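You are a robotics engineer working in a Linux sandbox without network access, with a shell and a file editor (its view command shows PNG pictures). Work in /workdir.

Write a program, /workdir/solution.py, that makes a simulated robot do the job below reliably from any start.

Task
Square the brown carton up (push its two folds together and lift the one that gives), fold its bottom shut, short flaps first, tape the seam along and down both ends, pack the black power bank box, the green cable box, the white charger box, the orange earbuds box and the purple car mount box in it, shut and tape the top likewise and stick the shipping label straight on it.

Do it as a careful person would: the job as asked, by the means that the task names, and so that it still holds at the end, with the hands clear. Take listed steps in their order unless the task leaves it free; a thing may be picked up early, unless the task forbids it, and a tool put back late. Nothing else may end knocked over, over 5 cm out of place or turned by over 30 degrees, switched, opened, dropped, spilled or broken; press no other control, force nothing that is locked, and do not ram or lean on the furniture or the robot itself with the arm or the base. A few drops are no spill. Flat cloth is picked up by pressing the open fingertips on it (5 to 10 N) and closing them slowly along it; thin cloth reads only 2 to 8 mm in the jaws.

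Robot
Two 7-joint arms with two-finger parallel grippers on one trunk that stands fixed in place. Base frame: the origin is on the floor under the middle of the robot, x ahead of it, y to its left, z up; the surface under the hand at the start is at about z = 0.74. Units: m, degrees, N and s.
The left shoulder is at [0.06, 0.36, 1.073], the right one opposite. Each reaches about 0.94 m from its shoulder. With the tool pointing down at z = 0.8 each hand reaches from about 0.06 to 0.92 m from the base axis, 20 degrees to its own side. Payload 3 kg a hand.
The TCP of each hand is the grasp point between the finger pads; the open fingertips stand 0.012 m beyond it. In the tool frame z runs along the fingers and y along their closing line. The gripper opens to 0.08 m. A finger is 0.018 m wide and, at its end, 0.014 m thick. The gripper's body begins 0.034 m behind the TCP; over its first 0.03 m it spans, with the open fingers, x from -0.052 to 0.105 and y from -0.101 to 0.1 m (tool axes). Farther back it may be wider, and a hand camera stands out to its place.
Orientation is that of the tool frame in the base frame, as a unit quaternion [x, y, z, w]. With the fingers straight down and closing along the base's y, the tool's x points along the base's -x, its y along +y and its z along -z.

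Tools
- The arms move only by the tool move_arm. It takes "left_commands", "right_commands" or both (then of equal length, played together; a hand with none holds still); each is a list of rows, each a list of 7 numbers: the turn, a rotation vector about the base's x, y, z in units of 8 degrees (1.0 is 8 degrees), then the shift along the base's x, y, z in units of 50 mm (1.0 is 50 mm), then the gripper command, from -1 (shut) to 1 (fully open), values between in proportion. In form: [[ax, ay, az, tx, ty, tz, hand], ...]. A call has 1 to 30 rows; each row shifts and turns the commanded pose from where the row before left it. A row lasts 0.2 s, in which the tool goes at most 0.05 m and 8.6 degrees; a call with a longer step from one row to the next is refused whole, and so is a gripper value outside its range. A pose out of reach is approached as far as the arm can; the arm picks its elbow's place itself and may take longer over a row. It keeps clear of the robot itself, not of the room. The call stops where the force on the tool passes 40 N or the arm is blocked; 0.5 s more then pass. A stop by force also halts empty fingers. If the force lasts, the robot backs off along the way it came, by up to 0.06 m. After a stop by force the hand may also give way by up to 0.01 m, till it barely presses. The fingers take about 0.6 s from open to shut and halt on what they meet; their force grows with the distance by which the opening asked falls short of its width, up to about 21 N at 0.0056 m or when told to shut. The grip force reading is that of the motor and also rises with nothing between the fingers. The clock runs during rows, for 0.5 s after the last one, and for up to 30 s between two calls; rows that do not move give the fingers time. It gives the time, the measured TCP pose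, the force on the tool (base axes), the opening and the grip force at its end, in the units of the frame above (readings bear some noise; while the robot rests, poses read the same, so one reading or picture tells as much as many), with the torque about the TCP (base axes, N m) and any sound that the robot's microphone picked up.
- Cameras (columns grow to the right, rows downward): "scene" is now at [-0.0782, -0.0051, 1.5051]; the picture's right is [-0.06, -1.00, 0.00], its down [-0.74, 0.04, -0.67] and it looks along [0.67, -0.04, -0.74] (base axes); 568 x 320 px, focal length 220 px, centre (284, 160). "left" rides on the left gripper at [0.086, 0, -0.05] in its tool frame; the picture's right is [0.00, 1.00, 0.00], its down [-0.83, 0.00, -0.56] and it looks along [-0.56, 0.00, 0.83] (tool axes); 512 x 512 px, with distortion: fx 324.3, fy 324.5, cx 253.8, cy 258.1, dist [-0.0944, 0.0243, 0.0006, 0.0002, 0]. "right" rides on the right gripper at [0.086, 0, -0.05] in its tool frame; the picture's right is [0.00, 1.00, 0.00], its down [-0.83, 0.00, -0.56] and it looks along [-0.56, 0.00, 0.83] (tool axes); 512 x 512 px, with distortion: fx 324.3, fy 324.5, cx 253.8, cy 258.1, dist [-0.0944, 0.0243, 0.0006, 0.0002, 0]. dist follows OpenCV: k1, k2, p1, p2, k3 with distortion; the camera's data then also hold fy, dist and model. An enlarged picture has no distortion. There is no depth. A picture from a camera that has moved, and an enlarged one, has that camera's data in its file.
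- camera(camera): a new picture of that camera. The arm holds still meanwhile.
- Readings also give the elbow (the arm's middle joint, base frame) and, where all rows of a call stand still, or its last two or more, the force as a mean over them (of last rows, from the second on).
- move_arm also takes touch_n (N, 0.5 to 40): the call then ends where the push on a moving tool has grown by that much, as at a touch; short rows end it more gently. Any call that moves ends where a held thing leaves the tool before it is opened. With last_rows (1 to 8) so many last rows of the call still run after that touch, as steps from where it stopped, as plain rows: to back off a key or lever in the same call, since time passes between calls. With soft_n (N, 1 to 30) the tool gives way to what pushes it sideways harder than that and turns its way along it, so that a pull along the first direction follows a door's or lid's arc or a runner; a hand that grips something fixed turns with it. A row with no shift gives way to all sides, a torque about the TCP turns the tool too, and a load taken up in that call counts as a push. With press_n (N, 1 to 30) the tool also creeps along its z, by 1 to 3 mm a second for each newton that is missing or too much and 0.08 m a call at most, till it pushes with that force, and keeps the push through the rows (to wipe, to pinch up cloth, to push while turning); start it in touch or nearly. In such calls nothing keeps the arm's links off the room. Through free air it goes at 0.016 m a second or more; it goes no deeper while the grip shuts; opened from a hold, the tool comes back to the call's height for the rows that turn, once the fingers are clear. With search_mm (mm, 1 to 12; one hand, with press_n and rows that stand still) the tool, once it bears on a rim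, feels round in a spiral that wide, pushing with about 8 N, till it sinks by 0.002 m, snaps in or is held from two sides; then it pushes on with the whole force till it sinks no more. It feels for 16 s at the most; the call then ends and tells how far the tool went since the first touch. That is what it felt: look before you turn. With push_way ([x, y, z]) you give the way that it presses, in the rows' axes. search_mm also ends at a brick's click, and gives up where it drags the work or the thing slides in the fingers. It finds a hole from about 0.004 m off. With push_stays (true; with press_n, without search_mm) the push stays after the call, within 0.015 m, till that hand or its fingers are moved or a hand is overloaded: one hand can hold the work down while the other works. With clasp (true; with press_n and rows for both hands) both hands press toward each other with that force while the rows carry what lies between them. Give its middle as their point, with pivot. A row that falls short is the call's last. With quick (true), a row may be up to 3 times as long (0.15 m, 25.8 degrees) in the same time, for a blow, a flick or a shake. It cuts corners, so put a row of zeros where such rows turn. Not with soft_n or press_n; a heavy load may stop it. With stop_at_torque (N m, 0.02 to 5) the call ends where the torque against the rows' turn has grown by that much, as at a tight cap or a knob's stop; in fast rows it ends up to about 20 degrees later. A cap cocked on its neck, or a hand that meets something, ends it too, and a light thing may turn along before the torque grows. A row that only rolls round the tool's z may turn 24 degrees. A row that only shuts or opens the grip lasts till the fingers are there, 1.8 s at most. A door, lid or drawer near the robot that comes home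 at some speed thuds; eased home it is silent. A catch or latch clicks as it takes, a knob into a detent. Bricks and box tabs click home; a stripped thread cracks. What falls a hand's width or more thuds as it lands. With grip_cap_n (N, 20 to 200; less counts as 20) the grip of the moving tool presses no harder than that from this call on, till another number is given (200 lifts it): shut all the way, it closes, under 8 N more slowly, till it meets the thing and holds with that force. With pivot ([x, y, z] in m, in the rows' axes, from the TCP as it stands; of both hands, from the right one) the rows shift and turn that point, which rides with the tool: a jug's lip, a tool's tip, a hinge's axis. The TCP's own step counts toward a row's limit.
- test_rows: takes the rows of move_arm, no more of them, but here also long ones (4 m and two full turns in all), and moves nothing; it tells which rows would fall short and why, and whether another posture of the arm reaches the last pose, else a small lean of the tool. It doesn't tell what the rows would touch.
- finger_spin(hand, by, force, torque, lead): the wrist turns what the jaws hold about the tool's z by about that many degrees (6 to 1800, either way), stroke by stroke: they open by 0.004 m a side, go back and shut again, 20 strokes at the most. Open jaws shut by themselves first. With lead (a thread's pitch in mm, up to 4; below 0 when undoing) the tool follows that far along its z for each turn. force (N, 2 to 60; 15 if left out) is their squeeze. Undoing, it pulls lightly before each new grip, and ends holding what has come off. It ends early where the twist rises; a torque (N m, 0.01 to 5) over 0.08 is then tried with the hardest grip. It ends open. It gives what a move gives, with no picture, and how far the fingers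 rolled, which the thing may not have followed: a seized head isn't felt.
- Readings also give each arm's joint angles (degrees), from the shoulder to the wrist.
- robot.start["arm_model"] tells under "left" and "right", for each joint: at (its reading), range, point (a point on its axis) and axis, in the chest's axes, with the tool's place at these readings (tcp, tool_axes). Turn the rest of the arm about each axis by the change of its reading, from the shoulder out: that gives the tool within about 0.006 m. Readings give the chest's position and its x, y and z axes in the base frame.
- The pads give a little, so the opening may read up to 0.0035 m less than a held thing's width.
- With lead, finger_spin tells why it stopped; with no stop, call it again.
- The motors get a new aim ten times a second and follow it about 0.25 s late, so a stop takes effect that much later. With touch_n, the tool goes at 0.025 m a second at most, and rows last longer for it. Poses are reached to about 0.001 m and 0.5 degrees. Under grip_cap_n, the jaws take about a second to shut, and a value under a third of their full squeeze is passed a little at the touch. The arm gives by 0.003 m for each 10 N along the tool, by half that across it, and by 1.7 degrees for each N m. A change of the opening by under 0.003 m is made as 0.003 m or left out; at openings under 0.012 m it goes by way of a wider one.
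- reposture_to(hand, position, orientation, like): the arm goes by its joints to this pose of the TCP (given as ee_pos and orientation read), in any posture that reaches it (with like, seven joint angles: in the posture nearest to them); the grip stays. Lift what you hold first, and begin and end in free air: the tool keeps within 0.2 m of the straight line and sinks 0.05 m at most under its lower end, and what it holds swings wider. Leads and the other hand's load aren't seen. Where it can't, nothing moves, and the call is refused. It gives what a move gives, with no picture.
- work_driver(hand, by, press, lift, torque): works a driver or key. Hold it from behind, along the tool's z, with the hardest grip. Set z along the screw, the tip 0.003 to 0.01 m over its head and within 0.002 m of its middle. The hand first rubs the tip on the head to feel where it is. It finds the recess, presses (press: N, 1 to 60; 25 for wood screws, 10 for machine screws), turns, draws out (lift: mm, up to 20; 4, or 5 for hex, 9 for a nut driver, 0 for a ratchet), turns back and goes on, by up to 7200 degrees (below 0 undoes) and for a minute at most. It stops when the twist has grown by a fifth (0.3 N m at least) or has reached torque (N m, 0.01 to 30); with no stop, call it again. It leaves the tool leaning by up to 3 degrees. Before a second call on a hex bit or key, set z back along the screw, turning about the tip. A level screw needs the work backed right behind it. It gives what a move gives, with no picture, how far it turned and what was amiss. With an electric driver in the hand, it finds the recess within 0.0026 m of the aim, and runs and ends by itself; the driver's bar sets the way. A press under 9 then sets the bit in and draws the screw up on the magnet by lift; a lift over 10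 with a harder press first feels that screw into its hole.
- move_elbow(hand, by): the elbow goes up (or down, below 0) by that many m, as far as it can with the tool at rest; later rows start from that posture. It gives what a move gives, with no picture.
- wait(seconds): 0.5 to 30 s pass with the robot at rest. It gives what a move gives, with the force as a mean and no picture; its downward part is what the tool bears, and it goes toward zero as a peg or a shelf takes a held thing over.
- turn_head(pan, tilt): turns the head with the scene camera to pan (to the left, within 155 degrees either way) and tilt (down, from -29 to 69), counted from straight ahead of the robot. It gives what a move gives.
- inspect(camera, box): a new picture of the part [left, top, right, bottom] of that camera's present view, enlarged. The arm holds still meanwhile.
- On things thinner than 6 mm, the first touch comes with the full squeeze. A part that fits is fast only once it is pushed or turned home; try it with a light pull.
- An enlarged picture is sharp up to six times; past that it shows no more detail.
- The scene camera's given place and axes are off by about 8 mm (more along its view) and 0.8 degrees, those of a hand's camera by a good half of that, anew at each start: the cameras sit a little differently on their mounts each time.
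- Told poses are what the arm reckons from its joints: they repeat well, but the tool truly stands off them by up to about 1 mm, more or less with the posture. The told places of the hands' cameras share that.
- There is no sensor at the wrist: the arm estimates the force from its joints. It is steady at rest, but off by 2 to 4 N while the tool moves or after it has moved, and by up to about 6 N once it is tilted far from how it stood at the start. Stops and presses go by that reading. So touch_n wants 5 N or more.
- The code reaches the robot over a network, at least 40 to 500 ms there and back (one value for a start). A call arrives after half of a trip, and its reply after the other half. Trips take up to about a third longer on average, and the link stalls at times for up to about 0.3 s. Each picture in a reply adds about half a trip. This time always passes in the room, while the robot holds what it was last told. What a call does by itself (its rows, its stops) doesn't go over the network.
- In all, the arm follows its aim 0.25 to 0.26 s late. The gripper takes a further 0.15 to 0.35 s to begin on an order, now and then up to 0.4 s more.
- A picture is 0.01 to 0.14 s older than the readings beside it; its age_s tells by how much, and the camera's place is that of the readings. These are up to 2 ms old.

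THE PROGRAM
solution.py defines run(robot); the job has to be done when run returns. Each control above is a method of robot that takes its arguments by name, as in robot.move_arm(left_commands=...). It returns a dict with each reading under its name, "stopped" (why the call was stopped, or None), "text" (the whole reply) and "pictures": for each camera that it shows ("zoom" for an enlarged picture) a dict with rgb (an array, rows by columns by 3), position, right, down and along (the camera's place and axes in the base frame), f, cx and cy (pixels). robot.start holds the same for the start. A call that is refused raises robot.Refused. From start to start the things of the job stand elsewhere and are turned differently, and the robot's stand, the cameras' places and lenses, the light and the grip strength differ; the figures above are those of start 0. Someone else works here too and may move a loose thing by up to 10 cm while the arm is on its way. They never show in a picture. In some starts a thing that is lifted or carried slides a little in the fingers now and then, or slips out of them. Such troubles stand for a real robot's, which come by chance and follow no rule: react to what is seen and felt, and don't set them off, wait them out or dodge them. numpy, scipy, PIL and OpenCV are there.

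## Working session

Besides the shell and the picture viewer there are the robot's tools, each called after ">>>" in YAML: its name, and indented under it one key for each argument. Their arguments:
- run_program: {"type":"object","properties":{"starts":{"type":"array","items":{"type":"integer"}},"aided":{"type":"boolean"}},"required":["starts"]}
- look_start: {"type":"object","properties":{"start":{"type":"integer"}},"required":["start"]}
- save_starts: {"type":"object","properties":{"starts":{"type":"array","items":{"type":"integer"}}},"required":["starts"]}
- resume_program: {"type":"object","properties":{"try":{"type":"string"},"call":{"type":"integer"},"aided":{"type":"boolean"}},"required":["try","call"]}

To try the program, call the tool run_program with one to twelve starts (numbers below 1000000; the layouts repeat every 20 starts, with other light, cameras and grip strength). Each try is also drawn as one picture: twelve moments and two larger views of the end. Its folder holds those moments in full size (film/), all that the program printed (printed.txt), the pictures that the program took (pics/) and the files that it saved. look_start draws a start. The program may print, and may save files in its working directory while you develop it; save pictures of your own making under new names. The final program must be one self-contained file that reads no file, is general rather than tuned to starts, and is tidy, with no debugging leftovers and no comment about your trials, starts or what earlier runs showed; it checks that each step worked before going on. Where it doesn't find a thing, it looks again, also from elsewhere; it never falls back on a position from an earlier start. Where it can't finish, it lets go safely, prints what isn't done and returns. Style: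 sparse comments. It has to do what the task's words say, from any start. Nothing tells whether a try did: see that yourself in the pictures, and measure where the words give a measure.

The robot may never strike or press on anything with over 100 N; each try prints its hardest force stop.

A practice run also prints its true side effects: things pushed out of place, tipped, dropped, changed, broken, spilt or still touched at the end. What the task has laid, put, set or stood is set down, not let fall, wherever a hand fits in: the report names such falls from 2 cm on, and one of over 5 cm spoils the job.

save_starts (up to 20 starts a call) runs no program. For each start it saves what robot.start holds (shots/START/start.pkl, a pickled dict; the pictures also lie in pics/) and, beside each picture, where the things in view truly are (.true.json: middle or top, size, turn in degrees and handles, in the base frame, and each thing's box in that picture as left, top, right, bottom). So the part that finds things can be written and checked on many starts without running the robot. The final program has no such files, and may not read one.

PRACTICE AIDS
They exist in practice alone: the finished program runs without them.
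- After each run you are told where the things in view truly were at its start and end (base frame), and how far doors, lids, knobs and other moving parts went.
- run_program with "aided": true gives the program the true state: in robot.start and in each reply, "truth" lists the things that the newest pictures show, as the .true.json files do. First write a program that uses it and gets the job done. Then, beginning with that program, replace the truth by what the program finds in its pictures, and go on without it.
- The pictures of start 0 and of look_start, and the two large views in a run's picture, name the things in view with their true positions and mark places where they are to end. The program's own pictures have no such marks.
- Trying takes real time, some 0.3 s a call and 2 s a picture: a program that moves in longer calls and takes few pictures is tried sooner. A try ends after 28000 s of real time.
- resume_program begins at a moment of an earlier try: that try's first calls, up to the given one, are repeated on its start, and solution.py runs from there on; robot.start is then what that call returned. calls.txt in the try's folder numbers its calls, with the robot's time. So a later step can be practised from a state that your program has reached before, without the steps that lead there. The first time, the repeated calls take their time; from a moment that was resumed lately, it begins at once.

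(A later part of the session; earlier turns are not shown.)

```bash
cd /workdir; ls runs | tail -20; wc -l dev/*.py
```

```text
096_start168
096_start169
096_start170
096_start171
096_start172
096_start173
096_start174
096_start175
097_start176
097_start177
097_start178
097_start179
097_start180
097_start181
097_start182
097_start183
097_start184
097_start185
097_start186
097_start187
   237 dev/aided.py
    28 dev/base0.py
    10 dev/build.py
   241 dev/core.py
    42 dev/data.py
   463 dev/job.py
   106 dev/job_old.py
    19 dev/mont.py
    22 dev/orth.py
   274 dev/p1_core.py
   684 dev/p2_vision.py
   766 dev/p3_job.py
   210 dev/p4_dev.py
    76 dev/p5_drill.py
    14 dev/sheet.py
    23 dev/vis0.py
  3215 total
```

```bash
cd /workdir; cat dev/p1_core.py; cat dev/p5_drill.py
```

```text
"""Squares up a flat carton, tapes its bottom, packs five boxes, tapes its top and labels it."""
from contextlib import suppress
from functools import lru_cache, partial
from itertools import combinations, product

import cv2
import numpy as np
from scipy.optimize import least_squares
from scipy.spatial.transform import Rotation

HANDS = ('left', 'right')
SIDES = (1, -1)
X, Y, Z = np.eye(3)
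inv, norm = np.linalg.inv, np.linalg.norm


class Stuck(Exception):
    """A step did not work."""


def sind(degrees):
    return np.sin(np.radians(degrees))


def cosd(degrees):
    return np.cos(np.radians(degrees))


def unit(v):
    v = np.asarray(v, float)
    return v / norm(v, axis=-1, keepdims=True)


def turn(axis, degrees):
    return Rotation.from_rotvec(unit(axis) * np.radians(degrees)).as_matrix()


def rotvec(R):
    return Rotation.from_matrix(R).as_rotvec(degrees=True)


def pose(p=(0, 0, 0), R=np.eye(3)):
    T = np.eye(4)
    T[:3, :3], T[:3, 3] = R, p
    return T


def flat(x, y, z, yaw):
    return pose([x, y, z], turn(Z, yaw))


def yaw_of(T):
    return np.degrees(np.arctan2(T[1, 0], T[0, 0]))


def aim(z, x):
    """Tool axes with the fingers along z and the camera's side toward x."""
    z = unit(z)
    x = unit(x - z * np.dot(x, z))
    return np.column_stack([x, np.cross(z, x), z])


def at(T, p):
    return np.asarray(p, float) @ T[:3, :3].T + T[:3, 3]


def shifted(T, d):
    return pose(T[:3, 3] + d, T[:3, :3])


def raised(T, z):
    return shifted(T, max(0, z - T[2, 3]) * Z)


def about(point, axis, degrees):
    R = turn(axis, degrees)
    return pose(point - R @ point, R)


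def between(A, B, t):
    R = Rotation.from_rotvec(t * rotvec(B[:3, :3] @ A[:3, :3].T), degrees=True).as_matrix()
    return pose(A[:3, 3] + t * (B[:3, 3] - A[:3, 3]), R @ A[:3, :3])


def apart(A, B):
    """Distance and angle between two poses."""
    return norm(A[:3, 3] - B[:3, 3]), norm(rotvec(A[:3, :3] @ B[:3, :3].T))


def close(A, B, distance, angle):
    return np.less(apart(A, B), (distance, angle)).all()


DOWN = aim(-Z, -X)
TIP = pose(-0.012 * Z)  # the TCP as seen from the fingertips


class Arm:
    """Kinematics of one arm."""
    REST = np.array([0, 15, 15, 120, 20, 65, -45.])
    WEIGHT = np.array([1, 0.3, 1.5, 0.2, 0.35, 0.5, 0.1])

    def __init__(self, model, chest):
        self.zero, self.range = np.array(model['at']), np.array(model['range'])
        self.points = at(chest, model['point'])
        self.axes = unit(model['axis']) @ chest[:3, :3].T
        self.tool = chest @ pose(model['tcp'], Rotation.from_matrix(np.array(model['tool_axes']).T).as_matrix())

    def chain(self, q):
        T, points, axes = np.eye(4), [], []
        for p, a, d in zip(self.points, self.axes, q - self.zero):
            points.append(at(T, p))
            axes.append(T[:3, :3] @ a)
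            T = T @ about(p, a, d)
        return T @ self.tool, np.array(points), np.array(axes)

    def solve(self, goal, seed):
        q = np.array(seed, float)
        for _ in range(60):
            T, points, axes = self.chain(q)
            miss = np.r_[goal[:3, 3] - T[:3, 3], 0.2 * np.radians(rotvec(goal[:3, :3] @ T[:3, :3].T))]
            J = np.vstack([np.cross(axes, T[:3, 3] - points).T, 0.2 * axes.T])
            free = np.linalg.svd(J)[2][-1]
            step = J.T @ np.linalg.solve(J @ J.T + 2e-4 * np.eye(6), miss)
            step += 0.5 * free * (free @ (self.WEIGHT * np.radians(self.REST - q)))
            q = np.clip(q + np.degrees(step) * min(1, 0.4 / np.abs(step).max()), *(self.range + [3, -3]).T)
            if np.abs(step).max() < 2e-3:
                break
        return q, norm(miss)

    def posture(self, goal):
        tries = [self.solve(goal, [0, 20, 20, 120, bend, 65, roll]) for bend in (10, 70) for roll in (-150, -45, 60)]
        return min(tries, key=lambda t: 1e7 * max(t[1] - 0.002, 0) + self.WEIGHT @ (t[0] - self.REST) ** 2)[0]

    def reaches(self, goal, bend=-90):
        """Whether the arm gets to a pose with its wrist bent by that much at least."""
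        q = self.posture(goal)
        return close(self.chain(q)[0], goal, 0.003, 1) and q[5] > bend


class Rig:
    """Leads both hands by poses instead of rows."""

    def __init__(self, robot):
        self.robot, self.now = robot, robot.start
        chest = pose(self.now['chest position'], np.array(self.now['chest axes']).T)
        self.arms = {h: Arm(self.now['arm_model'][h], chest) for h in HANDS}
        self.cmd, self.idle, self.heard = {}, {}, ''
        self.opening = {h: 0.08 for h in HANDS}
        self.settle(*HANDS)

    def call(self, name, **arguments):
        try:
            reply = getattr(self.robot, name)(**arguments)
        except self.robot.Refused as why:
            raise Stuck(f'{name} was refused ({why})')
        if 'left_ee_pos' in reply:
            self.now = reply
        return reply

    def tcp(self, h):
        return pose(self.now[h + '_ee_pos'], Rotation.from_quat(self.now[h + '_orientation']).as_matrix())

    def joints(self, h):
        return np.array(self.now[h + '_joint angles'])

    def gap(self, h):
        return self.now[h + '_finger_gap']

    def holds(self, h, width, slack=0.007):
        return self.opening[h] == 0 and abs(self.gap(h) - width) < slack

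    def load(self, h):
        """The force on a hand, counted from its last rest in free air."""
        return np.array(self.now[h + '_contact_force']) - self.idle[h]

    def settle(self, *hands):
        for h in hands:
            self.cmd[h], self.idle[h] = self.tcp(h), np.array(self.now[h + '_contact_force'])

    def move(self, left=None, right=None, speed=0.22, spin=38, grip=None, rest=0, free=False, **options):
        """Plays a pose or a list of poses for each hand; free says that they end in free air."""
        ways = {h: w if isinstance(w, list) else [w] for h, w in zip(HANDS, (left, right)) if w is not None}
        self.opening.update(grip or {})
        for h in grip or {}:
            ways.setdefault(h, [self.cmd[h]])
        rows, last = {h: [] for h in ways}, {h: self.cmd[h] for h in ways}
        for i in range(max(map(len, ways.values()))):
            goal = {h: w[min(i, len(w) - 1)] for h, w in ways.items()}
            n = int(np.ceil(max(max(d / speed, a / spin, 0.01) for d, a in (apart(goal[h], last[h]) for h in ways)) / 0.2 - 1e-6))
            for h in ways:
                step = np.r_[rotvec(goal[h][:3, :3] @ last[h][:3, :3].T) / 8, (goal[h] - last[h])[:3, 3] / 0.05]
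                rows[h] += [(step / n).tolist()] * n
            last = goal
        rows = {h: [row + [self.opening[h] / 0.04 - 1] for row in rows[h] + [[0.0] * 6] * max(rest, free)] for h in ways}
        self.heard = ''
        for k in range(0, max(map(len, rows.values())), 30):
            reply = self.call('move_arm', **{h + '_commands': rows[h][k:k + 30] for h in ways}, **options)
            self.heard += f"{reply.get('heard') or ''} "
            trouble = reply['stopped'] or next((reply[key] for key in reply if 'out of reach' in key), None)
            if trouble:
                self.cmd.update({h: self.tcp(h) for h in ways})
                raise Stuck(trouble)
        self.cmd.update(last)
        if free:
            self.settle(*ways)

    def one(self, h, way, **options):
        self.move(**{h: way}, **options)

    def pairs(self, make, *way, **options):
        self.move(*[[make(s, *w) for w in way] for s in SIDES], **options)

    def grip(self, rest=0, **openings):
        self.move(grip=openings, rest=rest)

    def swing(self, h, goal, over):
        """Poses up to a height, across while the wrist turns as its joints would, and down to the goal."""
        arm, a, b = self.arms[h], raised(self.cmd[h], over), raised(goal, over)
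        q0, q1 = self.joints(h), arm.posture(goal)
        if apart(a, b)[1] < 30 and abs(q1 - q0)[6] < 60:
            return [a, between(a, b, 0.5), b, goal]
        across = [pose(between(a, b, t)[:3, 3], arm.chain(q0 + t * (q1 - q0))[0][:3, :3]) for t in np.arange(1, 6) / 6]
        return [a, *across, b, goal]

    def go(self, left=None, right=None, over=0, **options):
        self.move(*[None if T is None else self.swing(h, T, over) for h, T in zip(HANDS, (left, right))], free=True, **options)

    def repose(self, h, T, like):
        q = self.arms[h].solve(T, like)[0]
        self.call('reposture_to', hand=h, position=T[:3, 3].tolist(), like=q.tolist(),
                  orientation=Rotation.from_matrix(T[:3, :3]).as_quat().tolist())
        self.settle(h)

    def straighten(self, h, slack):
        """Brings an arm whose posture has drifted back to the plain one."""
        plain = self.arms[h].posture(self.cmd[h])
        if np.abs(self.joints(h) - plain).max() > slack:
            with suppress(Stuck):
                self.repose(h, self.cmd[h], plain)

    def park(self, *hands):
        """Takes empty hands up and out to their sides."""
        homes = {h: pose([0.42, s * 0.38, 1.13], DOWN) for h, s in zip(HANDS, SIDES) if h in hands}
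        try:
            self.go(**homes, over=1.06, speed=0.24)
        except Stuck:
            for h, T in homes.items():
                self.feel(h, raised(self.cmd[h], 1.08), 20)
                self.repose(h, T, self.arms[h].posture(T))
        for h in hands:
            self.straighten(h, 15)

    def withdraw(self, *hands):
        """Backs empty hands off whatever they touch and parks them."""
        for h in hands:
            self.feel(h, self.tcp(h) @ pose(-0.03 * Z), 20)
        self.park(*hands)

    def feel(self, h, T, force):
        """Goes slowly toward T and stops at a touch; gives how far it stayed short."""
        with suppress(Stuck):
            self.one(h, T, speed=0.06, touch_n=force)
        return apart(self.tcp(h), T)[0]

    def bear(self, h, T, way, force, most=0.009):
        """Goes to T and on along way till the hand presses with about that force."""
        self.one(h, T, speed=0.05, rest=2)
        gone = 0
        while (lack := force + self.load(h) @ way) > 2:
            if gone >= most:
                raise Stuck(f'the {h} hand finds nothing to press on')
            gone += min(lack / 2800, 0.003)
            self.one(h, shifted(T, gone * way), speed=0.03, rest=2)


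# ---- practice only: made-up mishaps
class Drill(Logged):
    def __init__(self, robot):
        self.armed = None
        super().__init__(robot)
        self.rng = np.random.default_rng(int(self.head.rgb.astype(int).sum()))
        self.slips = {c: int(self.rng.integers(3, 10)) for c in self.rng.permutation(['black', 'green', 'white', 'orange', 'purple'])[:2]}
        self.bend, self.kind = True, 'box' if self.rng.random() < 0.36 else 'gun'

    def call(self, name, **kw):
        h = self.armed and self.armed[0]
        if name == 'move_arm' and h and [k for k in kw if 'commands' in k] == [h + '_commands'] and 'touch_n' not in kw \
                and self.opening[h] == 0 and 0.015 < self.gap(h) and np.abs(np.array(kw[h + '_commands'])[:, :6]).max() > 0:
            rows, k = kw[h + '_commands'], self.armed[1]
            self.armed[1] -= len(rows)
            if k < len(rows):
                self.armed, loose = None, min(1, (self.gap(h) + 0.016) / 0.04 - 1)
                super().call(name, **{h + '_commands': rows[:k] + [r[:6] + [loose] for r in rows[k:k + 3]]})
                super().call(name, **{h + '_commands': [[0.0] * 6 + [loose]] * 3})
                reply = super().call(name, **{h + '_commands': [[0.0] * 6 + [-1]] * 4})
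                self.log('   !! DRILL slip', h, np.round(self.tcp(h)[:3, 3], 3), self.gap(h))
                return dict(reply, stopped='drill')
        return super().call(name, **kw)

    def stow(self, box, anyhow):
        self.armed = ['left', self.slips.pop(box.colour)] if box.colour in self.slips else None
        try:
            super().stow(box, anyhow)
        finally:
            self.armed = None

    def shut_top(self):
        if self.bend and self.flaps[0] > -45:
            most = int(self.rng.integers(90, 125))

            def tip(s, a, up=0):
                a = a if s > 0 else min(a, 68)
                y = 0.068 + 0.062 * sind(a) - 0.002 * cosd(a) + 0.009 * np.clip((a - 70) / 30, 0, 1.6)
                return self.K @ pose([0, s * y, 0.062 * cosd(a) + 0.002 * sind(a) + up], aim(-Z, s * Y)) @ TIP
            self.go(*[tip(s, 20, 0.06) for s in SIDES], over=0.98, grip=dict(left=0.06, right=0.06))
            self.pairs(tip, *[(a,) for a in range(20, most, 10)], speed=0.05, rest=5)
            self.pairs(tip, (60, 0.01), (30, 0.07), speed=0.1, free=True)
            self.park(*HANDS)
            self.log('   !! DRILL bent')
            self.see_carton()
        super().shut_top()

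    def take_gun(self):
        if self.now['time'] > 1000:
            raise ValueError('drill time is up')
        super().take_gun()

    def lift_gun(self):
        if self.now['time'] > 1050:
            raise ValueError('drill time is up')
        super().lift_gun()

    def gun_drill(self):
        self.log('===== gun_drill')
        while self.now['time'] < 760:
            self.armed = ['right', int(self.rng.integers(22, 54))]
            persist(self.take_gun, self.start_over, 4)
            self.log('   !! drill holds the gun')
            self.stow_gun()
            self.armed = None
            self.log('   !! drill end', self.tell(self.gun, 12), np.round(apart(self.gun.place, self.gun.home), 3))
        self.withdraw('left')

    def steps(self):
        steps = super().steps()
        return steps[:3] + [('drill', self.gun_drill)] if self.kind == 'gun' else steps[:-2]


Job = Drill
```

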